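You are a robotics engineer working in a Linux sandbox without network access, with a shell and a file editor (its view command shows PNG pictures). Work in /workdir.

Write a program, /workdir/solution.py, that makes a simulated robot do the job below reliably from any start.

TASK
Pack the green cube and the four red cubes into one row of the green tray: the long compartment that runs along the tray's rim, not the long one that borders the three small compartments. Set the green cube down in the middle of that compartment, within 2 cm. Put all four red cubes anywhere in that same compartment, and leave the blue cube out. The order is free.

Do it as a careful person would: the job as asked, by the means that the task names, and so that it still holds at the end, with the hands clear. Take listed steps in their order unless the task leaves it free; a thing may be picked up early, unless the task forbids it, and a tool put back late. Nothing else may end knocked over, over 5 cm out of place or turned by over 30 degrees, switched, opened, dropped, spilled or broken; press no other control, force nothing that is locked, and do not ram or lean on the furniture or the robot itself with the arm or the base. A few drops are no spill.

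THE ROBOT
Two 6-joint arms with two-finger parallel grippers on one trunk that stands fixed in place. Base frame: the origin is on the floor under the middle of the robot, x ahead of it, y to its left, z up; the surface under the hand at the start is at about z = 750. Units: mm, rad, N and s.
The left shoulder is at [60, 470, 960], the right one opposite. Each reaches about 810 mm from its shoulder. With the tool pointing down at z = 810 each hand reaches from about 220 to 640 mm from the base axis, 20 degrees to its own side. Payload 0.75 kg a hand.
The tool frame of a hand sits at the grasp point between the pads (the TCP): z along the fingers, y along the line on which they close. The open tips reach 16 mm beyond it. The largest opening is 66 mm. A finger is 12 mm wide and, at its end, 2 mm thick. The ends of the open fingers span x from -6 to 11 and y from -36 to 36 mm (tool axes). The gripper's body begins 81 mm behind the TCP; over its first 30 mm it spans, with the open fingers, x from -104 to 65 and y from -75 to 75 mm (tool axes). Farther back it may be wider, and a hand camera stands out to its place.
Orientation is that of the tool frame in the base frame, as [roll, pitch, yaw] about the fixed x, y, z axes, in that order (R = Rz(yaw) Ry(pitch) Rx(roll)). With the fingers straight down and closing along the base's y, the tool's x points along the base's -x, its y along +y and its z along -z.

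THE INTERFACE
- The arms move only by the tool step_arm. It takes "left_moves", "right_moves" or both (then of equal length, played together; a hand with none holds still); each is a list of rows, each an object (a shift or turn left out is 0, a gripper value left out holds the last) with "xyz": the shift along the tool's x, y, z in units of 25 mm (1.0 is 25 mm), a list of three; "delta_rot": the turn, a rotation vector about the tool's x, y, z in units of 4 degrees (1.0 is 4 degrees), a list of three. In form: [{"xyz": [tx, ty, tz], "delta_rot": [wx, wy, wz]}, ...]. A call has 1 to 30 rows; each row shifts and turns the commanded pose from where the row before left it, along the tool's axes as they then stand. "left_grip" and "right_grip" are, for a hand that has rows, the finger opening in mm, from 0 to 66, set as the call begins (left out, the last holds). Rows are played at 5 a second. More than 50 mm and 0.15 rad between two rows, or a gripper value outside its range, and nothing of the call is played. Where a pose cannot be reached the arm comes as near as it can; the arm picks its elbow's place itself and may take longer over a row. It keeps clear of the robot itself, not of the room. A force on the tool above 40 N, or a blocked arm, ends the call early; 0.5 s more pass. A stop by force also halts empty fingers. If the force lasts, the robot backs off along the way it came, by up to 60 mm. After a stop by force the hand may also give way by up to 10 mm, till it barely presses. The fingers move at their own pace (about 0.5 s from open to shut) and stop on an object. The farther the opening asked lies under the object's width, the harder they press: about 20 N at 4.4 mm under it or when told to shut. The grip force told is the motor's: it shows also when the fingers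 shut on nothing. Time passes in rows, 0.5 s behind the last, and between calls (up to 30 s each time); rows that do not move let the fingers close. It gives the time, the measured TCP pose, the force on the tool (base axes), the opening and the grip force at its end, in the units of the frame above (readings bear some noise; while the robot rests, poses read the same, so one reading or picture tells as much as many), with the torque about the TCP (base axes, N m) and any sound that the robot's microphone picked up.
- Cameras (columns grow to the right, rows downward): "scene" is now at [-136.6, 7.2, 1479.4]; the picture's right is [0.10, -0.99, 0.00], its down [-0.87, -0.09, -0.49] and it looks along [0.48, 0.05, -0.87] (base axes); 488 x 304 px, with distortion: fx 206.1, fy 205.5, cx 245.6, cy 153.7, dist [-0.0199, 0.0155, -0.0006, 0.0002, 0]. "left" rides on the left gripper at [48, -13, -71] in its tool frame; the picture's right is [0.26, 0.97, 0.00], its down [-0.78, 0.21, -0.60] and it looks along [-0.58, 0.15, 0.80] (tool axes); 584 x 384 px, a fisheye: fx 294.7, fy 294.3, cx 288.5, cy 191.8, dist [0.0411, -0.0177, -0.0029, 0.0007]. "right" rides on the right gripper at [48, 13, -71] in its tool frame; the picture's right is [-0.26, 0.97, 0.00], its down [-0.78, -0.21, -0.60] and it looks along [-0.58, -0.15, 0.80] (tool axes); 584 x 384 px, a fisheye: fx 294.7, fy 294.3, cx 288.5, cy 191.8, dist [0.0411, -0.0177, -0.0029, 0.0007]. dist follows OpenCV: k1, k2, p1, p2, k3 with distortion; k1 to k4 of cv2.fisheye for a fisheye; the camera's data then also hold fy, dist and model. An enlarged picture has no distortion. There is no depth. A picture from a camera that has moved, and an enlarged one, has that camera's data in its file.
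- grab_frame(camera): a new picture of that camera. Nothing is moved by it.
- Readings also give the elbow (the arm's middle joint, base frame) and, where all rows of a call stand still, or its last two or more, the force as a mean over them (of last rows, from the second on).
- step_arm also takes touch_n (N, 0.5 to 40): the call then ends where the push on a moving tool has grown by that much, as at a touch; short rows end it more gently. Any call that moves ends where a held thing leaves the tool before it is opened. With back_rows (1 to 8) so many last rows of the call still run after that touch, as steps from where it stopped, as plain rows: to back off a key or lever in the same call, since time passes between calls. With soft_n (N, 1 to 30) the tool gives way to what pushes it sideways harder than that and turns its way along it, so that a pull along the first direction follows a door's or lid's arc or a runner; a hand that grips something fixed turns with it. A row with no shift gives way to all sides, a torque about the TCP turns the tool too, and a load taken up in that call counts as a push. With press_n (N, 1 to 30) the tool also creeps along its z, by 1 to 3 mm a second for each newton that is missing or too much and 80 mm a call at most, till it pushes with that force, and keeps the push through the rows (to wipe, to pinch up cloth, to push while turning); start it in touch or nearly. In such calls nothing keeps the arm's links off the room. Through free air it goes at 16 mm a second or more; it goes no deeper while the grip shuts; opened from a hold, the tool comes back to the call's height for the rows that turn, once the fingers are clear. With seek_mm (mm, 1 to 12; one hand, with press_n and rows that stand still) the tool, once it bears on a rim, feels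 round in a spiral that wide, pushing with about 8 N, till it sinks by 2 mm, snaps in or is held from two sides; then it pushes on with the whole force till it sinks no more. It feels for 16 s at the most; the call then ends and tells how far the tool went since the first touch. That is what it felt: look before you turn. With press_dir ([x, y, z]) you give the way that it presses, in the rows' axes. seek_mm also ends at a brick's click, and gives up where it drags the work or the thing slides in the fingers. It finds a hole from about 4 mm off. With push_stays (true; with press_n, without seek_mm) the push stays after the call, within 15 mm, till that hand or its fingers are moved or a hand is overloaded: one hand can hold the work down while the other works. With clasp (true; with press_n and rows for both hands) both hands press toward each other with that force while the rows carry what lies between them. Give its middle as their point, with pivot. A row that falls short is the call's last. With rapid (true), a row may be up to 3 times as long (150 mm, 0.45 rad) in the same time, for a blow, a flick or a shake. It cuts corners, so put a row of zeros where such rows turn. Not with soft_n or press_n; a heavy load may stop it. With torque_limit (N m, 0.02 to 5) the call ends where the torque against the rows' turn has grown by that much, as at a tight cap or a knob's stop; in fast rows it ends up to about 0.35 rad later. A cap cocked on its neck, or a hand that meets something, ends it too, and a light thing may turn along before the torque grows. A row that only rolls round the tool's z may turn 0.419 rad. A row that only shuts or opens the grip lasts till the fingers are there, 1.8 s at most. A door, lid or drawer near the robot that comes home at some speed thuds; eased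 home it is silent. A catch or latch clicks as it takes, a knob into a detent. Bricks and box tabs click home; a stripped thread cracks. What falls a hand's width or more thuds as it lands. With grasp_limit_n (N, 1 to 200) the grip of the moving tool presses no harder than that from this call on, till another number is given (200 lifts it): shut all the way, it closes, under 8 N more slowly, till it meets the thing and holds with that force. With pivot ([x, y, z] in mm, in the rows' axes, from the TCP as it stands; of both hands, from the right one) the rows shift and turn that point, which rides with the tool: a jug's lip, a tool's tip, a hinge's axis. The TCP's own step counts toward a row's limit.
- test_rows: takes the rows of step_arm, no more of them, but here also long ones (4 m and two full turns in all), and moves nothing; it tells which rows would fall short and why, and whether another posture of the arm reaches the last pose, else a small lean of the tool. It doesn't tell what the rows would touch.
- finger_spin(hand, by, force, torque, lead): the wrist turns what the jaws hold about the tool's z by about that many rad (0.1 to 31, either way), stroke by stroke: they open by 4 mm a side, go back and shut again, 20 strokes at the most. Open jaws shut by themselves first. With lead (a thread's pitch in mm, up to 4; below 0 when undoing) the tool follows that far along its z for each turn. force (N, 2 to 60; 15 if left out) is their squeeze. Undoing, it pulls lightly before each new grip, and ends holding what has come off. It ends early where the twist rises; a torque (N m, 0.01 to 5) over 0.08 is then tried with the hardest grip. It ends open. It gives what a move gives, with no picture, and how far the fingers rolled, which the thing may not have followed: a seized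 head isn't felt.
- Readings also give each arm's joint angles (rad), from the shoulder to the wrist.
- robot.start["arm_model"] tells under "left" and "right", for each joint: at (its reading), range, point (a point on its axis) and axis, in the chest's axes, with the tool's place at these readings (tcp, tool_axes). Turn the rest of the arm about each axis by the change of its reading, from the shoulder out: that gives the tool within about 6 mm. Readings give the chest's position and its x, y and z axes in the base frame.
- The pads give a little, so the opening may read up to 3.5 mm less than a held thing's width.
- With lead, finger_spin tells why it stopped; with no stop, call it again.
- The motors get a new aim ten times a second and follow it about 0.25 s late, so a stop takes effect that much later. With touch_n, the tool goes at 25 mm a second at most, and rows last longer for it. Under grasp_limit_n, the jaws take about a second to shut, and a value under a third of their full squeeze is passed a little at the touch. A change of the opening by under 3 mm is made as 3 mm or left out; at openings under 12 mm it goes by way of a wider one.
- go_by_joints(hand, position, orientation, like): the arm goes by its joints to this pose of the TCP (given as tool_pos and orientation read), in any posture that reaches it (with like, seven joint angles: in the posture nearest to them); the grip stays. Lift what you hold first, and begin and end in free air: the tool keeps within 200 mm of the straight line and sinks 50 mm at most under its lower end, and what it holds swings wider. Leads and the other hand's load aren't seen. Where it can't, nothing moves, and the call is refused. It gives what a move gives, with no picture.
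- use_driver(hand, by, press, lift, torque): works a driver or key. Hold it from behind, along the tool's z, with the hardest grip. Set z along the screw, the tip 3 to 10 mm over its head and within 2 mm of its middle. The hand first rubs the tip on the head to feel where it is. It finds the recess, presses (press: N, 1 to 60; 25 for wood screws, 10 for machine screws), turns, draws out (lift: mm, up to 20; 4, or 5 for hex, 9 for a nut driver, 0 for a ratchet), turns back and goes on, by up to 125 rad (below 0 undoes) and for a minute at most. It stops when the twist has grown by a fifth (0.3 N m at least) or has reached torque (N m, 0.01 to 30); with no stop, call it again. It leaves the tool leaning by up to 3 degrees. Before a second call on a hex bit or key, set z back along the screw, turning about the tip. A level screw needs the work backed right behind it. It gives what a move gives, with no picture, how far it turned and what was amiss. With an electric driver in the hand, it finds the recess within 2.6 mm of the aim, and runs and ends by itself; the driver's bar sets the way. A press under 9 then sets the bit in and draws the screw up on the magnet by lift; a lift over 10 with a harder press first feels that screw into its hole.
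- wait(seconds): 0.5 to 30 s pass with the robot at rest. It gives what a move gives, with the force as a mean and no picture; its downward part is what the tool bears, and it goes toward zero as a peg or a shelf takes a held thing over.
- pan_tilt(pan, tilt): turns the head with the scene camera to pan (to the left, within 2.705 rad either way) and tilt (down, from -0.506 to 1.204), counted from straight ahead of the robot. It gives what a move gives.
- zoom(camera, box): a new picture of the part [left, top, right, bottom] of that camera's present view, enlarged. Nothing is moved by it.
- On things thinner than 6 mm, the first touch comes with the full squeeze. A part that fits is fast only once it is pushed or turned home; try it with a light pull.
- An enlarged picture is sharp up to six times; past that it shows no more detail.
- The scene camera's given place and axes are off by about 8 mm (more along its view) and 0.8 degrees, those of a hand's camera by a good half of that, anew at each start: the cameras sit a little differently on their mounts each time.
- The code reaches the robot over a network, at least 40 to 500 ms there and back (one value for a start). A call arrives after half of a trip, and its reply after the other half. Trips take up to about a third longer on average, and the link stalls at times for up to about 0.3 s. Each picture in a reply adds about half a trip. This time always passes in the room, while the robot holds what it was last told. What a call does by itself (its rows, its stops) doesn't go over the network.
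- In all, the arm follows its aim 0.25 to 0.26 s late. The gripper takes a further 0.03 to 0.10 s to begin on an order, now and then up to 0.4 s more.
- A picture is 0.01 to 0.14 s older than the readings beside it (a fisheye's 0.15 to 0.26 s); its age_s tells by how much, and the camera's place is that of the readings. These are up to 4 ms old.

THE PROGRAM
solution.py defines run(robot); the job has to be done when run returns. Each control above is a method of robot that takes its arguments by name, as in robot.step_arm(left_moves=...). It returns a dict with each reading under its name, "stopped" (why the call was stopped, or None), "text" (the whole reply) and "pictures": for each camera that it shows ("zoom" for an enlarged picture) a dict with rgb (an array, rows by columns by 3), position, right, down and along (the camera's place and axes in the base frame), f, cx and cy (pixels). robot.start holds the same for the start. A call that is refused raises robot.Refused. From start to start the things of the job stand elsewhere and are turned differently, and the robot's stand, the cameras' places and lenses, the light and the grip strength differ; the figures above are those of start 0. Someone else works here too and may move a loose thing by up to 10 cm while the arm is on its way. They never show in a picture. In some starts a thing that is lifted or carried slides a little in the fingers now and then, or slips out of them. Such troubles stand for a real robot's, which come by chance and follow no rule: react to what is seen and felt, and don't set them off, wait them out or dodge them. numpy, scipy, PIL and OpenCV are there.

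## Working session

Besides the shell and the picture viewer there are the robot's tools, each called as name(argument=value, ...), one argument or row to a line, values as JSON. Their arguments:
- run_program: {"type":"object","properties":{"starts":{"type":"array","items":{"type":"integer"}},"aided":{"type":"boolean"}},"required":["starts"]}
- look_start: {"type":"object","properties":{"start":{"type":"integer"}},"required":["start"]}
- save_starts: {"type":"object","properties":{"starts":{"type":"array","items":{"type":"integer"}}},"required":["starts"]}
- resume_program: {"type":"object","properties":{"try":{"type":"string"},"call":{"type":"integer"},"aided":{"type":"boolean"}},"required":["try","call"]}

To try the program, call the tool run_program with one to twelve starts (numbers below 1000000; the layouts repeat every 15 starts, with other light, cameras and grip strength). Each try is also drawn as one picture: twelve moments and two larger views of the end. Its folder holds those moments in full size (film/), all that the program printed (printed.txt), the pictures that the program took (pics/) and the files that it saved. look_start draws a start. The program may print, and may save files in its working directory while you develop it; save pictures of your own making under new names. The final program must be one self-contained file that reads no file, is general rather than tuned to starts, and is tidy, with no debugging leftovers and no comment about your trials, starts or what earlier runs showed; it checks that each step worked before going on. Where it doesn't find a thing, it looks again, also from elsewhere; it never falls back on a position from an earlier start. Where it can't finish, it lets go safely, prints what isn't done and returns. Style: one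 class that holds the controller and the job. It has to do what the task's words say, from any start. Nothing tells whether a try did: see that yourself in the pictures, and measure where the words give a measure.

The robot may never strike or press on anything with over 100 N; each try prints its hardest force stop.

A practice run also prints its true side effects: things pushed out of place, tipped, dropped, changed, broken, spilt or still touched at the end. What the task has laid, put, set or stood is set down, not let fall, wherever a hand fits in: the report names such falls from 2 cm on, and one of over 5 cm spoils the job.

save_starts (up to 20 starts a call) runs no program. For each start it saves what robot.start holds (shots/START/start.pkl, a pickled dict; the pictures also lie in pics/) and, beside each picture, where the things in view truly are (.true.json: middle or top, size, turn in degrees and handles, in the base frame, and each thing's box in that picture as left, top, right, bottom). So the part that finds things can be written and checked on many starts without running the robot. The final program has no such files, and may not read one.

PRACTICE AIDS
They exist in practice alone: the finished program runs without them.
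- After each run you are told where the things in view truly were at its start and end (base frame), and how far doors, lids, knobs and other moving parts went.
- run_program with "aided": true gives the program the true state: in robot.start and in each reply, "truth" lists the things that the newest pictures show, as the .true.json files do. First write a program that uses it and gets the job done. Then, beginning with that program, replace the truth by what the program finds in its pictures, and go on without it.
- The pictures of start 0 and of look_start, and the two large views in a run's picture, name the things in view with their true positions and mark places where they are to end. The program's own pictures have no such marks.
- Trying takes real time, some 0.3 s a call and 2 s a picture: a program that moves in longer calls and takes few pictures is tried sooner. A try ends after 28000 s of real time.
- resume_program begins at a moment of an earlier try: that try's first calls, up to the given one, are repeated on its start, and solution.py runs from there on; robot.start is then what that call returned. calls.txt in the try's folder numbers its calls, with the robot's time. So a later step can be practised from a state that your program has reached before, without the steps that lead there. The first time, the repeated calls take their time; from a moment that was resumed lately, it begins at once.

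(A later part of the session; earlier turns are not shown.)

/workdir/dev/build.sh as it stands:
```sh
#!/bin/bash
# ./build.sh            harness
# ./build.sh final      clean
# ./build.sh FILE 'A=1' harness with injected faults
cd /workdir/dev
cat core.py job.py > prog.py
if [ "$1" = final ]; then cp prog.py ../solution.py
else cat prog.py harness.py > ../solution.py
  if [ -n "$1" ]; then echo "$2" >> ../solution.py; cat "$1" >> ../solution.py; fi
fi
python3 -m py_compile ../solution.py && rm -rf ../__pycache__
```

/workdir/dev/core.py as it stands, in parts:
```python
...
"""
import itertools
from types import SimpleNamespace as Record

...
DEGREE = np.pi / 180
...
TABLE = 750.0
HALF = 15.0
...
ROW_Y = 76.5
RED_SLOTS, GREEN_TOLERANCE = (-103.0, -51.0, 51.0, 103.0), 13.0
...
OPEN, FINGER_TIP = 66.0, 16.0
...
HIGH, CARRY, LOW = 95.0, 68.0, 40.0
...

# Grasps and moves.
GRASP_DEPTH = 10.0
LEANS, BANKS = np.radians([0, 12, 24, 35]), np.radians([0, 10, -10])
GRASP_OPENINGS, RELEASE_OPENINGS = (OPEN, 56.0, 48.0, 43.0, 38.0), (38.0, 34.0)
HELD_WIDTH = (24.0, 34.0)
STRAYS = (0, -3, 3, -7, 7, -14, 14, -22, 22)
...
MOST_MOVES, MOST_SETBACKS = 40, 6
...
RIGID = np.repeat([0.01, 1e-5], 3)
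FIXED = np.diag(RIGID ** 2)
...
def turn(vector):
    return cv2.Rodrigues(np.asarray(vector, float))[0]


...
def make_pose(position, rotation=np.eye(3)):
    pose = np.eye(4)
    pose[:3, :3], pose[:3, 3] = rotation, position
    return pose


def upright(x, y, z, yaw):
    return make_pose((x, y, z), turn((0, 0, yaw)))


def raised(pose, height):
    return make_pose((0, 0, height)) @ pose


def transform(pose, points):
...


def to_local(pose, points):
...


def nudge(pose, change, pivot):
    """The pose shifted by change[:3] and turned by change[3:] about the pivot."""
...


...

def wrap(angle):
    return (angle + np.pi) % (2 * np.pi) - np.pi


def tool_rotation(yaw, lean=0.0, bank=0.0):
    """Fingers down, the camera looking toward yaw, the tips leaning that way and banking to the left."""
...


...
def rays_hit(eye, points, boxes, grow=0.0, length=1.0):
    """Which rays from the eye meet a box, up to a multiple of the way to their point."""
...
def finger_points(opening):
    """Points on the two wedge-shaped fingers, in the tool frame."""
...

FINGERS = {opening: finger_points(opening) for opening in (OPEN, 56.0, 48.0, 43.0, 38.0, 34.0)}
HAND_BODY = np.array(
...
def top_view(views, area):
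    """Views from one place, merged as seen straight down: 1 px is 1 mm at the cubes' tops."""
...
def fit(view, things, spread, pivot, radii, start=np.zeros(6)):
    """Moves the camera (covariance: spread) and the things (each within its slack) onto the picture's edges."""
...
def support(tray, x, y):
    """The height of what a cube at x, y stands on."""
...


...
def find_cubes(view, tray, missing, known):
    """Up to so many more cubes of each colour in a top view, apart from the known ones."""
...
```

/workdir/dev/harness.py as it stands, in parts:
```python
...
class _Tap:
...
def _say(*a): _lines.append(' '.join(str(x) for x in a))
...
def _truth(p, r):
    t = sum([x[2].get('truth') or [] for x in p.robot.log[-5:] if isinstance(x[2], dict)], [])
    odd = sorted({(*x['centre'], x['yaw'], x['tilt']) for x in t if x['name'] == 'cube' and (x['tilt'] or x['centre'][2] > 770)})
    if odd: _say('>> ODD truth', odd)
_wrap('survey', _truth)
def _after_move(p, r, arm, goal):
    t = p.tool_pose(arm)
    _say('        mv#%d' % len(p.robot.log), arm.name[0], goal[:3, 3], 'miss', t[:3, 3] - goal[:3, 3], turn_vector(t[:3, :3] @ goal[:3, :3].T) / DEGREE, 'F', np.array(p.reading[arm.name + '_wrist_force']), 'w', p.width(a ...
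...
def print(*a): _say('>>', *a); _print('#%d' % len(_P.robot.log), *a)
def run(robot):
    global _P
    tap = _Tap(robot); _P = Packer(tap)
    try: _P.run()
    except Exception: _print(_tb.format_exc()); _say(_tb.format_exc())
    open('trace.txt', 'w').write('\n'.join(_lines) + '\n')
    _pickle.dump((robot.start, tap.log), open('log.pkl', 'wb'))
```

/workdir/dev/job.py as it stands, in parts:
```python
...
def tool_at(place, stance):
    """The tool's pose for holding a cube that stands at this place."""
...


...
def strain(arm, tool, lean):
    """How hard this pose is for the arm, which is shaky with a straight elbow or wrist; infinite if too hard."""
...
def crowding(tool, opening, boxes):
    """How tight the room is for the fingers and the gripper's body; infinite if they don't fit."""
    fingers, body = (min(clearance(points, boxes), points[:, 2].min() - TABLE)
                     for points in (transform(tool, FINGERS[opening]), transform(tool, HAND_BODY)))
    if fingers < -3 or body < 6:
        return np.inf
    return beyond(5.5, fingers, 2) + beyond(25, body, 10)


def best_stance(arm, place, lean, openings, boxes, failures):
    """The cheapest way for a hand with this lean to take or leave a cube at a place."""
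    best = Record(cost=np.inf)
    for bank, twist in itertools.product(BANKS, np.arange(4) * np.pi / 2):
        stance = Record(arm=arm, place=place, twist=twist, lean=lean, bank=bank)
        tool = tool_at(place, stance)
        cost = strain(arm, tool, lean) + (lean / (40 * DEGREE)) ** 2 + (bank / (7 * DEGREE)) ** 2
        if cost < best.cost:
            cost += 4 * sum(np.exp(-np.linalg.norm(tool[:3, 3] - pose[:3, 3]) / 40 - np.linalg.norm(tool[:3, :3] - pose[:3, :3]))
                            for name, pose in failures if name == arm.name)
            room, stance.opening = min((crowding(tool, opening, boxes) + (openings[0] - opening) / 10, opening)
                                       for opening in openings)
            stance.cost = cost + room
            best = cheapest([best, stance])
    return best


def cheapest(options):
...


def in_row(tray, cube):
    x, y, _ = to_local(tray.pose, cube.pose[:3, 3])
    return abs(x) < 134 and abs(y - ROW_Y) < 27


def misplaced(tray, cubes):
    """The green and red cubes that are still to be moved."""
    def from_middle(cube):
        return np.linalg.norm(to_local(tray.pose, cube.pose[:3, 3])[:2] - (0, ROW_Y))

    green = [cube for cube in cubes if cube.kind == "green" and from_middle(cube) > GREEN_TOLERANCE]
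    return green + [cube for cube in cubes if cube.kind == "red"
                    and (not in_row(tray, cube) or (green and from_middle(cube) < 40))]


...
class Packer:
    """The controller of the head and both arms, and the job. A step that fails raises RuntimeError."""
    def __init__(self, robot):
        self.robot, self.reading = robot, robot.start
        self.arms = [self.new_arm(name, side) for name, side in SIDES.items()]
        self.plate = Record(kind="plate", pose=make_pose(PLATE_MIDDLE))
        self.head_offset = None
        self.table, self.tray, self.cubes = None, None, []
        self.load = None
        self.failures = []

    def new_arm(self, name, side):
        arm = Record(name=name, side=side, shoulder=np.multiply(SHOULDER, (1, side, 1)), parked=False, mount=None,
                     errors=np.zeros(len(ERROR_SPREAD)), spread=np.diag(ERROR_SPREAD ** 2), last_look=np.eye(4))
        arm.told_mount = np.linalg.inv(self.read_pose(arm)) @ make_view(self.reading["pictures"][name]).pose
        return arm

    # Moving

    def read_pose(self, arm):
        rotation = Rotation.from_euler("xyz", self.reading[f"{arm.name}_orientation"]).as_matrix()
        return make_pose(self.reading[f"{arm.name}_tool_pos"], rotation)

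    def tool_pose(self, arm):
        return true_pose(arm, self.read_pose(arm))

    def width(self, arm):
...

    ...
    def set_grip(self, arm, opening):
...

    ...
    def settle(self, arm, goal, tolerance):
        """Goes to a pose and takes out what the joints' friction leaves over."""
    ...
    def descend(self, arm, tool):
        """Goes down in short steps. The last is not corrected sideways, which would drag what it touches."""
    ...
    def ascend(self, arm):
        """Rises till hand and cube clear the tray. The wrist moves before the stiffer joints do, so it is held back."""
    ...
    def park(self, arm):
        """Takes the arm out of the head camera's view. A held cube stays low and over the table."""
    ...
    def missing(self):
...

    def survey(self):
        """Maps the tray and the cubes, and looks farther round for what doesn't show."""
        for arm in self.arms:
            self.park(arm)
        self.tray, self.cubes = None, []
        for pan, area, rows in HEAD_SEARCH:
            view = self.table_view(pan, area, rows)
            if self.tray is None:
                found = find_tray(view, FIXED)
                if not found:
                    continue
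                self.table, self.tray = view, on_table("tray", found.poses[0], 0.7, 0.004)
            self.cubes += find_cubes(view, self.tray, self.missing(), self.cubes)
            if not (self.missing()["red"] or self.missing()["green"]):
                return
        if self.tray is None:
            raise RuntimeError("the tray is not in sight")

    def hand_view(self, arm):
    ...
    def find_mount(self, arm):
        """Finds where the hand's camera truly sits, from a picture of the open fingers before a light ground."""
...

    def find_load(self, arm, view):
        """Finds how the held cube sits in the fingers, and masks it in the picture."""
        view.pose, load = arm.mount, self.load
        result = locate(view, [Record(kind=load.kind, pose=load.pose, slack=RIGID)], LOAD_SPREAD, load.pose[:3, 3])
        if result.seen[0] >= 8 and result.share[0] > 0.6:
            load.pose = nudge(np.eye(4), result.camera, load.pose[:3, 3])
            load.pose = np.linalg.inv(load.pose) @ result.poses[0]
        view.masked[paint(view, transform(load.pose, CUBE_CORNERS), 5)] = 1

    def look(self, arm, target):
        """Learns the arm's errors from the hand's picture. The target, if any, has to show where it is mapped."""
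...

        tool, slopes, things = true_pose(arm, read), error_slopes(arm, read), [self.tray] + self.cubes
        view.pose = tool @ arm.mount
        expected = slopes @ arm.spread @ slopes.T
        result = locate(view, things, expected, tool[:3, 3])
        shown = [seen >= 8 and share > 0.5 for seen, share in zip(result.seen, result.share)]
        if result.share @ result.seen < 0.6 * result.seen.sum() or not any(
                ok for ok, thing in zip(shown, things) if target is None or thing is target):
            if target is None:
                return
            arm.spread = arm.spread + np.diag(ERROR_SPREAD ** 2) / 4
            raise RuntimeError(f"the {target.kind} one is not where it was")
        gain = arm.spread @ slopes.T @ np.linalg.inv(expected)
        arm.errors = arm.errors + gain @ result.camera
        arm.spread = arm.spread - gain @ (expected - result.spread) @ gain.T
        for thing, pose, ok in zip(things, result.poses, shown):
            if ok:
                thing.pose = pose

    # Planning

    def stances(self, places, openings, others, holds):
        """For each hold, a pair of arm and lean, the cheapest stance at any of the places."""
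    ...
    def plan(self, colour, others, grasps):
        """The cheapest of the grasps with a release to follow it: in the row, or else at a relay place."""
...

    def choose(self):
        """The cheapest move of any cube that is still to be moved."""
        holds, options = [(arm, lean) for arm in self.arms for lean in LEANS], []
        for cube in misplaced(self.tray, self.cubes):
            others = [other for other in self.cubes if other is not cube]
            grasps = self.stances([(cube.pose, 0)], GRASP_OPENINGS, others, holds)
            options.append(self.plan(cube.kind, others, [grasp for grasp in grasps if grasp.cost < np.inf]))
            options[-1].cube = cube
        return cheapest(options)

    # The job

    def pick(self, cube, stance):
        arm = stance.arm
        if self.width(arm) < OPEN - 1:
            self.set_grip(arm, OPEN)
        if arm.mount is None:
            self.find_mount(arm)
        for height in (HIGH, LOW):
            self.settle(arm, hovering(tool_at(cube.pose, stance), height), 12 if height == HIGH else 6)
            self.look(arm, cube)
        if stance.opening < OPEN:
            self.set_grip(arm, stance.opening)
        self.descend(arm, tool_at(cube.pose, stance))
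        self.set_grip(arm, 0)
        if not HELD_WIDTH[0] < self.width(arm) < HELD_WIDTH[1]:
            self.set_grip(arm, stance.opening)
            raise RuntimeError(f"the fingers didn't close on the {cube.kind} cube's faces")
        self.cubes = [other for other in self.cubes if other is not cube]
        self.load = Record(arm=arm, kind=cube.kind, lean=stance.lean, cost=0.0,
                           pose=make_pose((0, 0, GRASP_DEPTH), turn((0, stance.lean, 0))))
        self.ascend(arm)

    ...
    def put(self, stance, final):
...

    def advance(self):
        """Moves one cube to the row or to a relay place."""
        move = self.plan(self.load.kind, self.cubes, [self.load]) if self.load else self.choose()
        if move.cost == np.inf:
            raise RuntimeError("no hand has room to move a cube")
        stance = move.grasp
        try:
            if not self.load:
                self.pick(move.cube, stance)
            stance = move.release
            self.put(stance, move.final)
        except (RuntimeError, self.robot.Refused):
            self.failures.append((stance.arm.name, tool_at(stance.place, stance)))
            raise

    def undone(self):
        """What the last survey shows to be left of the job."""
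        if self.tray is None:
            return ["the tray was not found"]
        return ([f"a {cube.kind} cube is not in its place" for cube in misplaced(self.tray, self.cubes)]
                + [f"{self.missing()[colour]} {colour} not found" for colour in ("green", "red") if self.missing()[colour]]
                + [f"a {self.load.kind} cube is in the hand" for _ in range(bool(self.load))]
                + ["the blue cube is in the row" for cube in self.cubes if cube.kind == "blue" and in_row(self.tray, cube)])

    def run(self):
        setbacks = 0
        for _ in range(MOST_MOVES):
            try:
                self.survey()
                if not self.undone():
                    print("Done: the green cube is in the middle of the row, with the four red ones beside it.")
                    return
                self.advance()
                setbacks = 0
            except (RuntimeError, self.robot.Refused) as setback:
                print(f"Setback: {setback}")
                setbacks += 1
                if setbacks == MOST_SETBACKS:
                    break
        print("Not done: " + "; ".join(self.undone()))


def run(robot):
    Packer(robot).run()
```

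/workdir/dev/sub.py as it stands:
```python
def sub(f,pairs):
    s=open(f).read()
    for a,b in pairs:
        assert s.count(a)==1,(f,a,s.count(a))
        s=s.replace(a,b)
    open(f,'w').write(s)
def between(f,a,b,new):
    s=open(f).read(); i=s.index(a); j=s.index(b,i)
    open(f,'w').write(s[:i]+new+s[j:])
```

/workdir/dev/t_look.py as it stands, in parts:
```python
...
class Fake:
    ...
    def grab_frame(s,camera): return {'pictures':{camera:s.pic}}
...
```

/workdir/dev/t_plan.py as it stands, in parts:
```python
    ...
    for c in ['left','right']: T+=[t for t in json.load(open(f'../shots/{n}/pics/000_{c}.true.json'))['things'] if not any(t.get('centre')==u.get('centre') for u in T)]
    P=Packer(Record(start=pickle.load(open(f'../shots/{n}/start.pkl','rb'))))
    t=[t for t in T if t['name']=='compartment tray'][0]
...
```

```bash
cd /workdir/dev; python3 - <<'E'
from sub import *
sub('core.py',[
("import itertools\n","import contextlib\nimport itertools\n"),
("HELD_WIDTH = (24.0, 34.0)","HELD_WIDTH = (25.0, 31.5)"),
("FINGERS = {opening: finger_points(opening) for opening in (OPEN, 56.0, 48.0, 43.0, 38.0, 34.0)}",
 "FINGERS = {opening: finger_points(opening) for opening in GRASP_OPENINGS + RELEASE_OPENINGS}"),
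])
s=open('core.py').read()
s+='''

def find_perched(views, cube, others):
    """The pose of a cube that two views disagree on, or None: it may lie askew or on top of something."""
    sight = views[0].pose[:3, 3] - cube.pose[:3, 3]
    others = [Record(kind=other.kind, pose=other.pose, slack=RIGID) for other in others
              if other.kind == "tray" or np.linalg.norm(other.pose[:3, 3] - cube.pose[:3, 3]) < 90]

    def refine(pose, radii):
        loose = Record(kind=cube.kind, pose=pose, slack=np.repeat([4.0, 0.25], 3))
        for radius in radii:
            results = []
            for view in views:
                results.append(fit(view, [loose] + others, FIXED, view.pose[:3, 3], [radius]))
                loose.pose = results[-1].poses[0]
        return Record(pose=loose.pose, score=sum(result.score for result in results),
                      share=min(result.share[0] for result in results))

    rough = [refine(make_pose(cube.pose[:3, 3] + sight * height / sight[2], turn((0, 0, yaw)) @ turn((tilt, 0, 0))), (10, 6, 3))
             for height in (0, 16, 30) for yaw in np.arange(0, 180, 30) * DEGREE for tilt in np.radians([0, 30, 60])]
    rough.sort(key=lambda guess: -guess.score)
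    best = max((refine(guess.pose, (6, 4, 3, 3, 3)) for guess in rough[:8]), key=lambda guess: guess.score)
    return levelled(best.pose) if best.share > 0.6 else None
'''
open('core.py','w').write(s)
sub('core.py',[
("def wrap(angle):",'''def levelled(pose):
    """A cube's pose with its axes renamed, so that y is the most level one and z the most upright."""
    _, middle, steep = order = np.argsort(np.abs(pose[2, :3]))
    y, z = pose[:3, order[0]], pose[:3, steep] * np.sign(pose[2, steep])
    return make_pose(pose[:3, 3], np.column_stack([np.cross(y, z), y, z]))


def wrap(angle):'''),
("    _, middle, steep = order = np.argsort(np.abs(pose[2, :3]))\n    y, z = pose[:3, order[0]],","    level, _, steep = np.argsort(np.abs(pose[2, :3]))\n    y, z = pose[:3, level],"),
])

sub('job.py',[
# closing path
('''    if fingers < -3 or body < 6:
        return np.inf
''','''    tips = transform(tool, np.array([(0, side * opening / 2, FINGER_TIP) for side in (-1, 1)]))
    if fingers < -3 or body < 6 or rays_hit(tips[0], tips[1:], boxes)[0]:
        return np.inf
'''),
('''    """How tight the room is for the fingers and the gripper's body; infinite if they don't fit."""''',
 '''    """How tight the room is for the hand; infinite if it doesn't fit or has a wall between its fingers."""'''),
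('''        cost = strain(arm, tool, lean) + (lean / (40 * DEGREE)) ** 2 + (bank / (7 * DEGREE)) ** 2
        if cost < best.cost:''','''        skew = np.arccos(min(np.abs(tool[:3, 1] @ place[:3, :3]).max(), 1))
        cost = strain(arm, tool, lean) + (lean / (40 * DEGREE)) ** 2 + (skew / (7 * DEGREE)) ** 2
        if cost < best.cost and skew < 20 * DEGREE:'''),
('''def misplaced(tray, cubes):
    """The green and red cubes that are still to be moved."""
    def from_middle(cube):
        return np.linalg.norm(to_local(tray.pose, cube.pose[:3, 3])[:2] - (0, ROW_Y))

    green = [cube for cube in cubes if cube.kind == "green" and from_middle(cube) > GREEN_TOLERANCE]
''','''def perched(tray, cube):
    return cube.pose[2, 3] > support(tray, *cube.pose[:2, 3]) + HALF + 7 or cube.pose[2, 2] < np.cos(20 * DEGREE)


def misplaced(tray, cubes):
    """The green and red cubes that are still to be moved."""
    def from_middle(cube):
        return np.linalg.norm(to_local(tray.pose, cube.pose[:3, 3])[:2] - (0, ROW_Y))

    green = [cube for cube in cubes if cube.kind == "green"
             and (not in_row(tray, cube) or from_middle(cube) > GREEN_TOLERANCE)]
'''),
('''    return abs(x) < 134 and abs(y - ROW_Y) < 27''','''    return abs(x) < 134 and abs(y - ROW_Y) < 27 and not perched(tray, cube)'''),
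('''        self.load = None
        self.failures = []
''','''        self.load, self.seats = None, []
        self.failures, self.in_doubt = [], False
'''),
('''            self.load = None
            raise RuntimeError("the cube has left the fingers")''','''            self.load, self.in_doubt = None, True
            raise RuntimeError("the cube has left the fingers")'''),
('''            if not (self.missing()["red"] or self.missing()["green"]):
                return
        if self.tray is None:
            raise RuntimeError("the tray is not in sight")
''','''            if self.all_found():
                break
        if self.tray is None:
            raise RuntimeError("the tray is not in sight")
        if not self.load and (self.in_doubt or not self.all_found()):
            self.inspect()

    def overlook(self, point):
        """The picture of a point of the table from the nearer hand, or None if it doesn't match the map."""
        arm = min(self.arms, key=lambda arm: np.linalg.norm(point - arm.shoulder))
        for other in self.arms:
            if other is not arm:
                self.park(other)
        self.prepare(arm)
        x, y, _ = point - arm.shoulder
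        reach, yaw = np.clip(np.hypot(x, y) - 140, 200, 470), np.arctan2(y, x)
        position = arm.shoulder + turn((0, 0, yaw)) @ (reach, 0, OVERLOOK_HEIGHT - arm.shoulder[2])
        self.settle(arm, make_pose(position, tool_rotation(yaw, -10 * DEGREE)), 20)
        return self.look(arm, None)

    def inspect(self):
        """Looks at the cubes from the hands too. That shows those that are hidden from the head or lie askew."""
        unchecked = [cube for cube in self.cubes if cube.kind != "blue"]
        points = [] if self.all_found() else [self.tray.pose[:3, 3], *map(np.array, SEARCH_POINTS)]
        while unchecked or (points and not self.all_found()):
            point = unchecked.pop(0).pose[:3, 3] if unchecked else points.pop(0)
            view = self.overlook(point)
            if view is None:
                continue
            result = fit(view, self.cubes + [self.tray], FIXED, point, [3])
            for cube, seen, share in zip(self.cubes, result.seen, result.share):
                if seen >= 15:
                    unchecked = [other for other in unchecked if other is not cube]
                    if share < 0.6 and cube.kind != "blue":
                        others = [self.tray] + [other for other in self.cubes if other is not cube]
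                        pose = find_perched([self.table, view], cube, others)
                        cube.pose = cube.pose if pose is None else pose
            if not self.all_found():
                area = point[:2, None] + (-200, 200)
                self.cubes += find_cubes(top_view([view], area), self.tray, self.missing(), self.cubes)
        self.in_doubt = any(perched(self.tray, cube) for cube in self.cubes)
        for arm in self.arms:
            self.park(arm)
'''),
('''    def survey(self):''','''    def all_found(self):
        return not (self.missing()["red"] or self.missing()["green"])

    def survey(self):'''),
('''    def find_load(self, arm, view):''','''    def prepare(self, arm):
        if self.width(arm) < OPEN - 1:
            self.set_grip(arm, OPEN)
        if arm.mount is None:
            self.find_mount(arm)

    def find_load(self, arm, view):'''),
('''        arm = stance.arm
        if self.width(arm) < OPEN - 1:
            self.set_grip(arm, OPEN)
        if arm.mount is None:
            self.find_mount(arm)
        for height''','''        arm = stance.arm
        self.prepare(arm)
        for height'''),
('''            if target is None:
                return
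''','''            if target is None:
                return None
'''),
('''            if ok:
                thing.pose = pose
''','''            if ok:
                thing.pose = pose
        view.pose = nudge(view.pose, result.camera, tool[:3, 3])
        return view
'''),
('''        """The cheapest move of any cube that is still to be moved."""
        holds, options = [(arm, lean) for arm in self.arms for lean in LEANS], []
        for cube in misplaced(self.tray, self.cubes):
''','''        """The cheapest move of any cube that is still to be moved, or that fell into the row by itself."""
        holds, options = [(arm, lean) for arm in self.arms for lean in LEANS], []
        fallen = [cube for cube in self.cubes if cube.kind != "blue" and in_row(self.tray, cube) and not any(
            np.linalg.norm(to_local(self.tray.pose, cube.pose[:3, 3]) - seat) < 15 for seat in self.seats)]
        for cube in misplaced(self.tray, self.cubes) + fallen:
'''),
('''            options[-1].cube = cube
        return cheapest(options)
''','''            options[-1].cube = cube
        on_top = cheapest([option for option in options if perched(self.tray, option.cube)])
        return on_top if on_top.cost < np.inf else cheapest(options)
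'''),
('''        self.load = Record(arm=arm, kind=cube.kind, lean=stance.lean, cost=0.0,
                           pose=make_pose((0, 0, GRASP_DEPTH), turn((0, stance.lean, 0))))
''','''        self.seats = [seat for seat in self.seats if np.linalg.norm(transform(self.tray.pose, seat) - cube.pose[:3, 3]) > 20]
        origin = self.tool_pose(arm)
        x, _, z = origin[:3, :3].T @ cube.pose[:3, 2]
        self.load = Record(arm=arm, kind=cube.kind, lean=stance.lean, origin=origin,
                           pose=make_pose((0, 0, GRASP_DEPTH), turn((0, np.arctan2(x, z), 0))))
'''),
('''        self.load = None
        self.set_grip(arm, stance.opening)
        self.ascend(arm)
''','''        self.load = None
        self.seats.append(on_tray[:3, 3])
        self.set_grip(arm, stance.opening)
        self.ascend(arm)

    def let_go(self):
        """Sets a held cube down where it was taken from, or on whatever stops it on the way down."""
        arm, origin = self.load.arm, self.load.origin
        with contextlib.suppress(*self.setbacks):
            self.ascend(arm)
            self.settle(arm, raised(origin, CARRY), 12)
        with contextlib.suppress(*self.setbacks):
            tool = self.tool_pose(arm)
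            self.descend(arm, raised(tool, origin[2, 3] - tool[2, 3]))
        self.load, self.in_doubt = None, True
        self.set_grip(arm, RELEASE_OPENINGS[0])
        self.ascend(arm)
'''),
('''        self.robot, self.reading = robot, robot.start
''','''        self.robot, self.reading = robot, robot.start
        self.setbacks = (RuntimeError, robot.Refused)
'''),
])
between('job.py','    def advance(self):','    def undone(self):','''    def advance(self):
        """Moves one cube to the row or to a relay place. Returns False when nothing is left to do."""
        if self.load:
            move = self.plan(self.load.kind, self.cubes, [Record(arm=self.load.arm, lean=self.load.lean, cost=0.0)])
        else:
            move = self.choose()
        if move.cost == np.inf:
            if not self.undone():
                return False
            if self.load:
                self.let_go()
            raise RuntimeError("no cube that is left can be moved")
        stance = move.grasp
        try:
            if not self.load:
                self.pick(move.cube, stance)
            stance = move.release
            self.put(stance, move.final)
        except self.setbacks:
            self.failures.append((stance.arm.name, tool_at(stance.place, stance)))
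            raise
        return True

''')
between('job.py','    def run(self):','def run(robot)','''    def give_up(self):
        with contextlib.suppress(*self.setbacks):
            if self.load:
                self.let_go()
        with contextlib.suppress(*self.setbacks):
            self.survey()

    def run(self):
        in_a_row = 0
        for _ in range(MOST_MOVES):
            try:
                self.survey()
                if not self.advance():
                    break
                in_a_row = 0
            except self.setbacks as setback:
                print(f"Setback: {setback}")
                in_a_row += 1
                self.in_doubt |= in_a_row > 1
                if in_a_row == MOST_SETBACKS:
                    self.give_up()
                    break
        else:
            self.give_up()
        undone = self.undone()
        print("Not done: " + "; ".join(undone) if undone
              else "Done: the green cube is in the middle of the row, with the four red ones beside it.")


''')
sub('core.py',[('''
# Grasps and moves.''','''OVERLOOK_HEIGHT = 910.0
SEARCH_POINTS = [(x, y, TABLE) for y in (350.0, 100.0, -200.0) for x in (280.0, 520.0)]

# Grasps and moves.''')])
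sub('t_plan.py',[("Record(start=","Record(Refused=KeyError,start=")])
E
./build.sh; python3 t_plan.py > /tmp/plan_new.txt; grep -c . /tmp/plan_new.txt; grep -c STUCK /tmp/plan_new.txt; awk '{print $(NF-1)}' /tmp/plan_new.txt | sort -n | tail -8 | xargs
```

```text
Still running in the background as job /tmp/bash_jobs.1000/e7f1f1c561d9 (pid 3559).
```

```bash
kill -- -$(cat /tmp/bash_jobs.1000/e7f1f1c561d9/pid); cd /workdir/dev; head -20 /tmp/plan_new.txt; nproc; echo "        P.seats.append(to_local(P.tray.pose,m.release.place[:3,3]))" >> t_plan.py; time timeout 200 python3 t_plan.py 4 9
```

```text
layout 0
   g l@[285.  30.] hd-33 ln0 b0 d494 op66 c0.1 -> l@[420. 353.] hd-75 ln0 b0 d379 op38 c0.0 -0.0 0.1 1.3s
   g l@[420. 353.] hd-75 ln0 b0 d379 op66 c0.0 -> l@[420. 353.] hd-75 ln0 b0 d379 op38 c0.0 -0.0 0.0 1.2s
   g l@[420. 353.] hd-75 ln0 b0 d379 op66 c0.0 -> l@[420. 353.] hd-75 ln0 b0 d379 op38 c0.0 -0.0 0.0 1.2s
   g l@[420. 353.] hd-75 ln0 b0 d379 op66 c0.0 -> l@[420. 353.] hd-75 ln0 b0 d379 op38 c0.0 -0.0 0.0 1.2s
   g l@[420. 353.] hd-75 ln0 b0 d379 op66 c0.0 -> l@[420. 353.] hd-75 ln0 b0 d379 op38 c0.0 -0.0 0.0 1.2s
   g l@[420. 353.] hd-75 ln0 b0 d379 op66 c0.0 -> l@[420. 353.] hd-75 ln0 b0 d379 op38 c0.0 -0.0 0.0 1.2s
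   g l@[420. 353.] hd-75 ln0 b0 d379 op66 c0.0 -> l@[420. 353.] hd-75 ln0 b0 d379 op38 c0.0 -0.0 0.0 1.2s
   g l@[420. 353.] hd-75 ln0 b0 d379 op66 c0.0 -> l@[420. 353.] hd-75 ln0 b0 d379 op38 c0.0 -0.0 0.0 1.2s
   g l@[420. 353.] hd-75 ln0 b0 d379 op66 c0.0 -> l@[420. 353.] hd-75 ln0 b0 d379 op38 c0.0 -0.0 0.0 1.2s
   g l@[420. 353.] hd-75 ln0 b0 d379 op66 c0.0 -> l@[420. 353.] hd-75 ln0 b0 d379 op38 c0.0 -0.0 0.0 1.2s
   g l@[420. 353.] hd-75 ln0 b0 d379 op66 c0.0 -> l@[420. 353.] hd-75 ln0 b0 d379 op38 c0.0 -0.0 0.0 1.2s
   g l@[420. 353.] hd-75 ln0 b0 d379 op66 c0.0 -> l@[420. 353.] hd-75 ln0 b0 d379 op38 c0.0 -0.0 0.0 1.2s
   g l@[420. 353.] hd-75 ln0 b0 d379 op66 c0.0 -> l@[420. 353.] hd-75 ln0 b0 d379 op38 c0.0 -0.0 0.0 1.2s
   g l@[420. 353.] hd-75 ln0 b0 d379 op66 c0.0 -> l@[420. 353.] hd-75 ln0 b0 d379 op38 c0.0 -0.0 0.0 1.2s
layout 1
   r l@[386. -31.] hd-96 ln24 b0 d534 op66 c1.7 -> l@[536. 316.] hd-63 ln24 b0 d445 op38 c1.1 100.0 2.8 3.2s
   r l@[536. 316.] hd-63 ln0 b0 d501 op48 c2.0 -> l@[355. 223.] hd-63 ln0 b0 d385 op38 c0.0 -103.0 2.0 2.5s
   r l@[355. 223.] hd-63 ln0 b0 d385 op43 c2.7 -> l@[355. 223.] hd-63 ln0 b0 d385 op38 c0.0 -103.0 2.7 2.8s
   r l@[355. 223.] hd-63 ln0 b0 d385 op43 c2.7 -> l@[355. 223.] hd-63 ln0 b0 d385 op38 c0.0 -103.0 2.7 2.8s
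2
layout 4
   g l@[295.  68.] hd-110 ln12 b0 d439 op66 c0.1 -> l@[592. 383.] hd20 ln12 b0 d502 op38 c0.1 0.0 0.2 4.4s
   r l@[526. 111.] hd-96 ln12 b10 d535 op66 c3.8 -> l@[557. 480.] hd20 ln12 b0 d456 op38 c0.1 -103.0 3.8 5.7s
   r l@[524.  72.] hd-90 ln24 b10 d532 op66 c4.0 -> l@[615. 337.] hd20 ln24 b0 d502 op34 c1.0 51.0 5.1 5.0s
   r l@[524.  33.] hd-88 ln24 b10 d554 op66 c6.8 -> l@[580. 433.] hd20 ln24 b0 d445 op34 c1.2 -51.0 7.9 4.5s
   r l@[526.  -6.] hd-87 ln35 b10 d559 op66 c8.2 -> l@[633. 288.] hd20 ln35 b0 d511 op34 c3.6 103.0 11.9 2.4s
layout 9
   r r@[ 424. -148.] hd90 ln12 b0 d458 op66 c0.1 -> r@[260.   0.] hd135 ln12 b0 d496 op56 c0.3 relay 6.7 6.0s
   r l@[260.   0.] hd-135 ln12 b0 d496 op66 c0.1 -> l@[406. 102.] hd-5 ln12 b0 d474 op38 c0.1 -51.0 0.2 3.9s
   r r@[ 424. -187.] hd92 ln12 b0 d437 op66 c0.1 -> r@[260.   0.] hd135 ln12 b0 d496 op56 c0.3 relay 6.7 4.8s
   r l@[260.   0.] hd-135 ln12 b0 d496 op66 c0.1 -> l@[415. 203.] hd-5 ln12 b0 d408 op38 c0.1 51.0 0.2 2.8s
   r r@[ 426. -110.] hd84 ln12 b0 d481 op66 c0.1 -> r@[260.   0.] hd120 ln12 b0 d486 op56 c0.3 relay 6.7 3.4s
   r l@[260.   0.] hd-150 ln0 b0 d511 op66 c0.2 -> l@[420. 255.] hd-5 ln0 b0 d419 op38 c0.0 103.0 0.2 2.0s
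   g r@[ 274. -130.] hd-16 ln0 b0 d402 op66 c0.0 -> r@[260.   0.] hd90 ln0 b0 d511 op56 c0.4 relay 6.8 2.1s
   g l@[260.   0.] hd-90 ln0 b0 d511 op66 c0.2 -> l@[411. 153.] hd-5 ln0 b0 d473 op38 c0.0 0.0 0.2 1.5s
   r r@[ 426. -226.] hd3 ln12 b0 d403 op66 c0.1 -> r@[260.   0.] hd135 ln12 b0 d496 op56 c0.3 relay 6.9 1.5s
   r l@[260.   0.] hd-135 ln12 b0 d496 op66 c0.1 -> l@[402.  50.] hd-5 ln12 b0 d512 op38 c0.3 -103.0 0.4 0.3s
real	0m50.899s
user	0m50.855s
sys	0m0.075s
```

```bash
cd /workdir/dev; python3 - <<'E'
from sub import *
sub('job.py',[
("        self.load, self.seats = None, []\n","        self.load, self.seats, self.falls = None, [], 0\n"),
('''            self.load, self.in_doubt = None, True
            raise RuntimeError("the cube has left''','''            self.load, self.in_doubt, self.falls = None, True, self.falls + 1
            raise RuntimeError("the cube has left'''),
('''        fallen = [cube for cube in self.cubes if cube.kind != "blue" and in_row(self.tray, cube) and not any(
            np.linalg.norm(to_local(self.tray.pose, cube.pose[:3, 3]) - seat) < 15 for seat in self.seats)]
''','''        fallen = [cube for cube in self.cubes if self.falls and cube.kind != "blue" and in_row(self.tray, cube)
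                  and len(self.seats_apart_from(cube)) == len(self.seats)]
'''),
('''        self.seats = [seat for seat in self.seats if np.linalg.norm(transform(self.tray.pose, seat) - cube.pose[:3, 3]) > 20]
''','''        self.seats = self.seats_apart_from(cube)
        if self.falls and in_row(self.tray, cube):
            self.falls -= 1
'''),
('''    def choose(self):''','''    def seats_apart_from(self, cube):
        """The places, in the tray's frame, where the hands have set down cubes other than this one."""
        return [seat for seat in self.seats if np.linalg.norm(to_local(self.tray.pose, cube.pose[:3, 3]) - seat) > 15]

    def choose(self):'''),
])
s=open('harness.py').read()
s=s.replace("def _after_move","""_fp = find_perched
def find_perched(views, cube, others):
    t0 = _time.process_time(); r = _fp(views, cube, others)
    _say('   PERCH#%d' % len(_P.robot.log), cube.kind, cube.pose[:3, 3], '->', None if r is None else (r[:3, 3], 'tilt %.0f' % np.degrees(np.arccos(min(r[2, 2], 1)))), '%.1fs' % (_time.process_time() - t0))
    _pickle.dump(([(v.rgb.astype(np.uint8), {k: getattr(v, k, None) for k in ('pose', 'focal', 'centre', 'model', 'dist')}) for v in views], vars(cube), [vars(o) for o in others]), open('perch_%d_%d.pkl' % (len(_P.robot.log), len(_lines)), 'wb'))
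    return r
def _after_move""",1)
s=s.replace("p.robot.log[-5:]","p.robot.log[-25:]").replace("if x['name'] == 'cube' and (x['tilt'] or x['centre'][2] > 770)","if x['name'] == 'cube' and x['centre'][2] > 771")
open('harness.py','w').write(s)
E
cat > fault_doubt.py <<'E'
_init = Packer.__init__
def _init2(p, r): _init(p, r); p.in_doubt = True
Packer.__init__ = _init2
E
./build.sh fault_doubt.py; for s in 11:273 3:190 5:170 14:169; do sed -n "$((${s#*:}-1)),$((${s#*:}+3))p" ../runs/010_start${s%:*}/calls.txt | cut -c1-110; echo; done; python3 - <<'E'
import pickle
st,log=pickle.load(open('/workdir/runs/010_start5/log.pkl','rb'))
print([(n,list(r['pictures'])) for n,k,r in log[165:175]])
E
```

```text
272 417.0 s step_arm
273 417.3 s grab_frame
274 419.8 s step_arm
275 421.9 s step_arm
276 423.5 s step_arm

189 259.3 s step_arm
190 261.1 s step_arm
191 263.1 s step_arm
192 265.2 s step_arm
193 267.0 s step_arm

169 212.2 s step_arm
170 214.0 s step_arm
171 214.9 s step_arm
172 216.9 s step_arm
173 216.9 s grab_frame

168 253.1 s step_arm
169 254.7 s step_arm
170 256.1 s step_arm
171 258.4 s step_arm
172 260.4 s step_arm

[('grab_frame', ['left']), ('step_arm', []), ('step_arm', []), ('step_arm', []), ('step_arm', []), ('step_arm', []), ('step_arm', []), ('grab_frame', ['scene']), ('zoom', ['zoom']), ('zoom', ['zoom'])]
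```

```bash
cd /workdir/dev; python3 - <<'E'
from sub import *
sub('harness.py',[("    tap = _Tap(robot); _P = Packer(tap)\n","""    tap = _Tap(robot)
    if not {'left', 'right'} <= set(tap.start.get('pictures') or {}):
        tap.start = dict(robot.wait(seconds=0.5)); tap.start['pictures'] = {n: robot.grab_frame(camera=n)['pictures'][n] for n in ('left', 'right')}
    _P = Packer(tap)
"""),("(robot.start, tap.log)","(tap.start, tap.log)")])
E
./build.sh fault_doubt.py
```

```text
(no output)
```

resume_program(
  try="runs/010_start5",
  call=172,
  aided=true,
)

```text
start 5: the program ran to its end; ended at 473 s after 233 calls; force stops 0; side effects: cube was let fall 5 cm into its place; picture: runs/011_start5/film.png
truly, at the start (base frame, mm): cube middle [298.0, 9.0, 765.0], turned 29.0 degrees; tray's long outer compartment top [386.0, 378.0, 754.0], turned 92.0 degrees; cube middle [532.0, 69.0, 765.0], turned -96.0 degrees; cube middle [530.0, 31.0, 765.0], turned -90.0 degrees; cube middle [530.0, -8.0, 765.0], turned -88.0 degrees; cube middle [533.0, -47.0, 765.0], turned -87.0 degrees; compartment tray middle [463.0, 381.0, 767.0], turned 92.0 degrees; cube middle [677.0, 20.0, 765.0], turned -90.0 degrees; barrel plug middle [700.0, -68.0, 755.0], turned 108.0 degrees
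truly, at the end (base frame, mm): cube middle [378.0, 379.0, 769.0], turned 94.0 degrees; tray's long outer compartment top [386.0, 378.0, 754.0], turned 92.0 degrees; cube middle [398.0, 260.0, 769.0], turned 4.0 degrees; cube middle [389.0, 326.0, 769.0], turned -88.0 degrees; cube middle [383.0, 481.0, 769.0], turned 2.0 degrees; cube middle [385.0, 429.0, 769.0], turned 4.0 degrees; compartment tray middle [463.0, 381.0, 767.0], turned 92.0 degrees; read key middle [558.0, 612.0, 776.0], slid to -0.0 (shut 0.0, open 2.0); colour reader middle [580.0, 630.0, 765.0], turned -90.0 degrees
truly, parts that move: read key slides from 0 (shut) to 2 (open) mm: -0 at the start, -0 to -0 on the way, -0 at the end; turntable key slides from 0 (shut) to 2 (open) mm: -0 at the start, -0 to -0 on the way, -0 at the end
#230 Done: the green cube is in the middle of the row, with the four red ones beside it.
```

resume_program(
  try="runs/010_start3",
  call=193,
  aided=true,
)

```text
start 3: the program ran to its end; ended at 431 s after 131 calls; force stops 0; side effects: red cube was dropped, not set down; red cube was dropped, not set down; cube was let fall 6 cm into its place; cube was let fall 6 cm into its place; picture: runs/012_start3/film.png
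truly, at the start (base frame, mm): cube middle [239.0, 62.0, 765.0], turned 110.0 degrees; tray's long outer compartment top [515.0, 413.0, 754.0], turned -12.0 degrees; cube middle [476.0, 107.0, 765.0], turned -96.0 degrees; cube middle [474.0, 68.0, 765.0], turned -90.0 degrees; cube middle [474.0, 29.0, 765.0], turned -88.0 degrees; cube middle [476.0, -10.0, 765.0], turned -87.0 degrees; compartment tray middle [498.0, 338.0, 767.0], turned -12.0 degrees; read key middle [558.0, 562.0, 776.0], slid to -0.0 (shut 0.0, open 2.0); cube middle [620.0, 57.0, 765.0], turned -90.0 degrees; colour reader middle [580.0, 580.0, 765.0], turned -90.0 degrees; barrel plug middle [700.0, -118.0, 755.0], turned 108.0 degrees
truly, at the end (base frame, mm): cube middle [507.0, 416.0, 769.0], turned -9.0 degrees; tray's long outer compartment top [515.0, 413.0, 754.0], turned -13.0 degrees; cube middle [609.0, 380.0, 769.0], turned 143.0 degrees; cube middle [411.0, 426.0, 769.0], turned 78.0 degrees; cube middle [575.0, 410.0, 769.0], turned 63.0 degrees; cube middle [460.0, 423.0, 769.0], turned 78.0 degrees; read key middle [558.0, 562.0, 776.0], slid to -0.0 (shut 0.0, open 2.0); compartment tray middle [498.0, 338.0, 767.0], turned -13.0 degrees; colour reader middle [580.0, 580.0, 765.0], turned -90.0 degrees; sorting board middle [510.0, 810.0, 758.0], turned -90.0 degrees
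truly, parts that move: read key slides from 0 (shut) to 2 (open) mm: -0 at the start, -0 to -0 on the way, -0 at the end; turntable plate turns from 0 (shut) to 360 (open) degrees: 0 at the start, 0 to 0 on the way, 0 at the end; turntable key slides from 0 (shut) to 2 (open) mm: -0 at the start, -0 to -0 on the way, -0 at the end
#128 Done: the green cube is in the middle of the row, with the four red ones beside it.
```

resume_program(
  try="runs/010_start14",
  call=172,
  aided=true,
)

```text
start 14: the program ran to its end; ended at 540 s after 173 calls; force stops 0; side effects: cube was let fall 3 cm into its place; picture: runs/013_start14/film.png
truly, at the start (base frame, mm): cube middle [297.0, 137.0, 765.0], turned 39.0 degrees; tray's long outer compartment top [450.0, 284.0, 754.0], turned 180.0 degrees; cube middle [476.0, 180.0, 765.0], turned -96.0 degrees; cube middle [474.0, 142.0, 765.0], turned -90.0 degrees; cube middle [474.0, 102.0, 765.0], turned -88.0 degrees; cube middle [476.0, 64.0, 765.0], turned -87.0 degrees; compartment tray middle [450.0, 361.0, 767.0], turned 180.0 degrees; cube middle [620.0, 131.0, 765.0], turned -90.0 degrees; read key middle [558.0, 562.0, 776.0], slid to -0.0 (shut 0.0, open 2.0); colour reader middle [580.0, 580.0, 765.0], turned -90.0 degrees; barrel plug middle [700.0, -118.0, 755.0], turned 108.0 degrees
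truly, at the end (base frame, mm): cube middle [498.0, 261.0, 800.0], turned 90.0 degrees; tray's long outer compartment top [450.0, 285.0, 754.0], turned 180.0 degrees; cube middle [398.0, 285.0, 769.0], turned 0.0 degrees; cube middle [494.0, 272.0, 769.0], turned -165.0 degrees; cube middle [347.0, 286.0, 769.0], turned -90.0 degrees; cube middle [552.0, 284.0, 769.0], turned -90.0 degrees; compartment tray middle [450.0, 361.0, 767.0], turned 180.0 degrees; read key middle [558.0, 562.0, 776.0], slid to -0.0 (shut 0.0, open 2.0); colour reader middle [580.0, 580.0, 765.0], turned -90.0 degrees; sorting board middle [510.0, 810.0, 758.0], turned -90.0 degrees
truly, parts that move: read key slides from 0 (shut) to 2 (open) mm: -0 at the start, -0 to -0 on the way, -0 at the end; turntable key slides from 0 (shut) to 2 (open) mm: -0 at the start, -0 to -0 on the way, -0 at the end; turntable plate turns from 0 (shut) to 360 (open) degrees: 0 at the start, 0 to 0 on the way, 0 at the end
#110 Setback: no cube that is left can be moved
#120 Setback: no cube that is left can be moved
#130 Setback: no cube that is left can be moved
#140 Setback: no cube that is left can be moved
#150 Setback: no cube that is left can be moved
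#160 Setback: no cube that is left can be moved
#170 Not done: a green cube is not in its place; a red cube is not in its place
```

resume_program(
  try="runs/010_start11",
  call=181,
  aided=true,
)

```text
start 11: the program ran to its end; ended at 674 s after 273 calls; force stops 0; side effects: red cube was dropped, not set down; cube was let fall 6 cm into its place; cube was let fall 5 cm into its place; cube was let fall 3 cm into its place; picture: runs/014_start11/film.png
truly, at the start (base frame, mm): cube middle [230.0, 19.0, 765.0], turned 154.0 degrees; tray's long outer compartment top [532.0, 272.0, 754.0], turned -84.0 degrees; cube middle [476.0, 72.0, 765.0], turned -96.0 degrees; cube middle [474.0, 34.0, 765.0], turned -90.0 degrees; cube middle [474.0, -6.0, 765.0], turned -88.0 degrees; cube middle [476.0, -44.0, 765.0], turned -87.0 degrees; compartment tray middle [456.0, 264.0, 767.0], turned -84.0 degrees; cube middle [620.0, 22.0, 765.0], turned -90.0 degrees; read key middle [558.0, 512.0, 776.0], slid to -0.0 (shut 0.0, open 2.0)
truly, at the end (base frame, mm): cube middle [522.0, 295.0, 769.0], turned 5.0 degrees; tray's long outer compartment top [540.0, 273.0, 754.0], turned -85.0 degrees; cube middle [550.0, 222.0, 769.0], turned -171.0 degrees; cube middle [534.0, 330.0, 769.0], turned -85.0 degrees; cube middle [527.0, 382.0, 769.0], turned 70.0 degrees; cube middle [543.0, 171.0, 769.0], turned 95.0 degrees; read key middle [558.0, 512.0, 776.0], slid to -0.0 (shut 0.0, open 2.0); colour reader middle [580.0, 530.0, 765.0], turned -90.0 degrees; compartment tray middle [464.0, 267.0, 767.0], turned -85.0 degrees; sorting board middle [510.0, 760.0, 758.0], turned -90.0 degrees
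truly, parts that move: read key slides from 0 (shut) to 2 (open) mm: -0 at the start, -0 to -0 on the way, -0 at the end; turntable plate turns from 0 (shut) to 360 (open) degrees: 0 at the start, 0 to 0 on the way, 0 at the end; turntable key slides from 0 (shut) to 2 (open) mm: -0 at the start, -0 to -0 on the way, -0 at the end
#36 Setback: the left arm was stopped: stopped in row 2 (left hand): the held thing left the tool; the commanded pose is now the measured one
#75 Setback: something holds the left hand up
#77 Setback: the left arm was stopped: stopped in row 3 (left hand): the held thing left the tool; the commanded pose is now the measured one
#214 Setback: no cube that is left can be moved
#219 Setback: no cube that is left can be moved
#230 Setback: no cube that is left can be moved
#240 Setback: no cube that is left can be moved
#250 Setback: no cube that is left can be moved
#260 Setback: no cube that is left can be moved
#270 Not done: a green cube is not in its place
```

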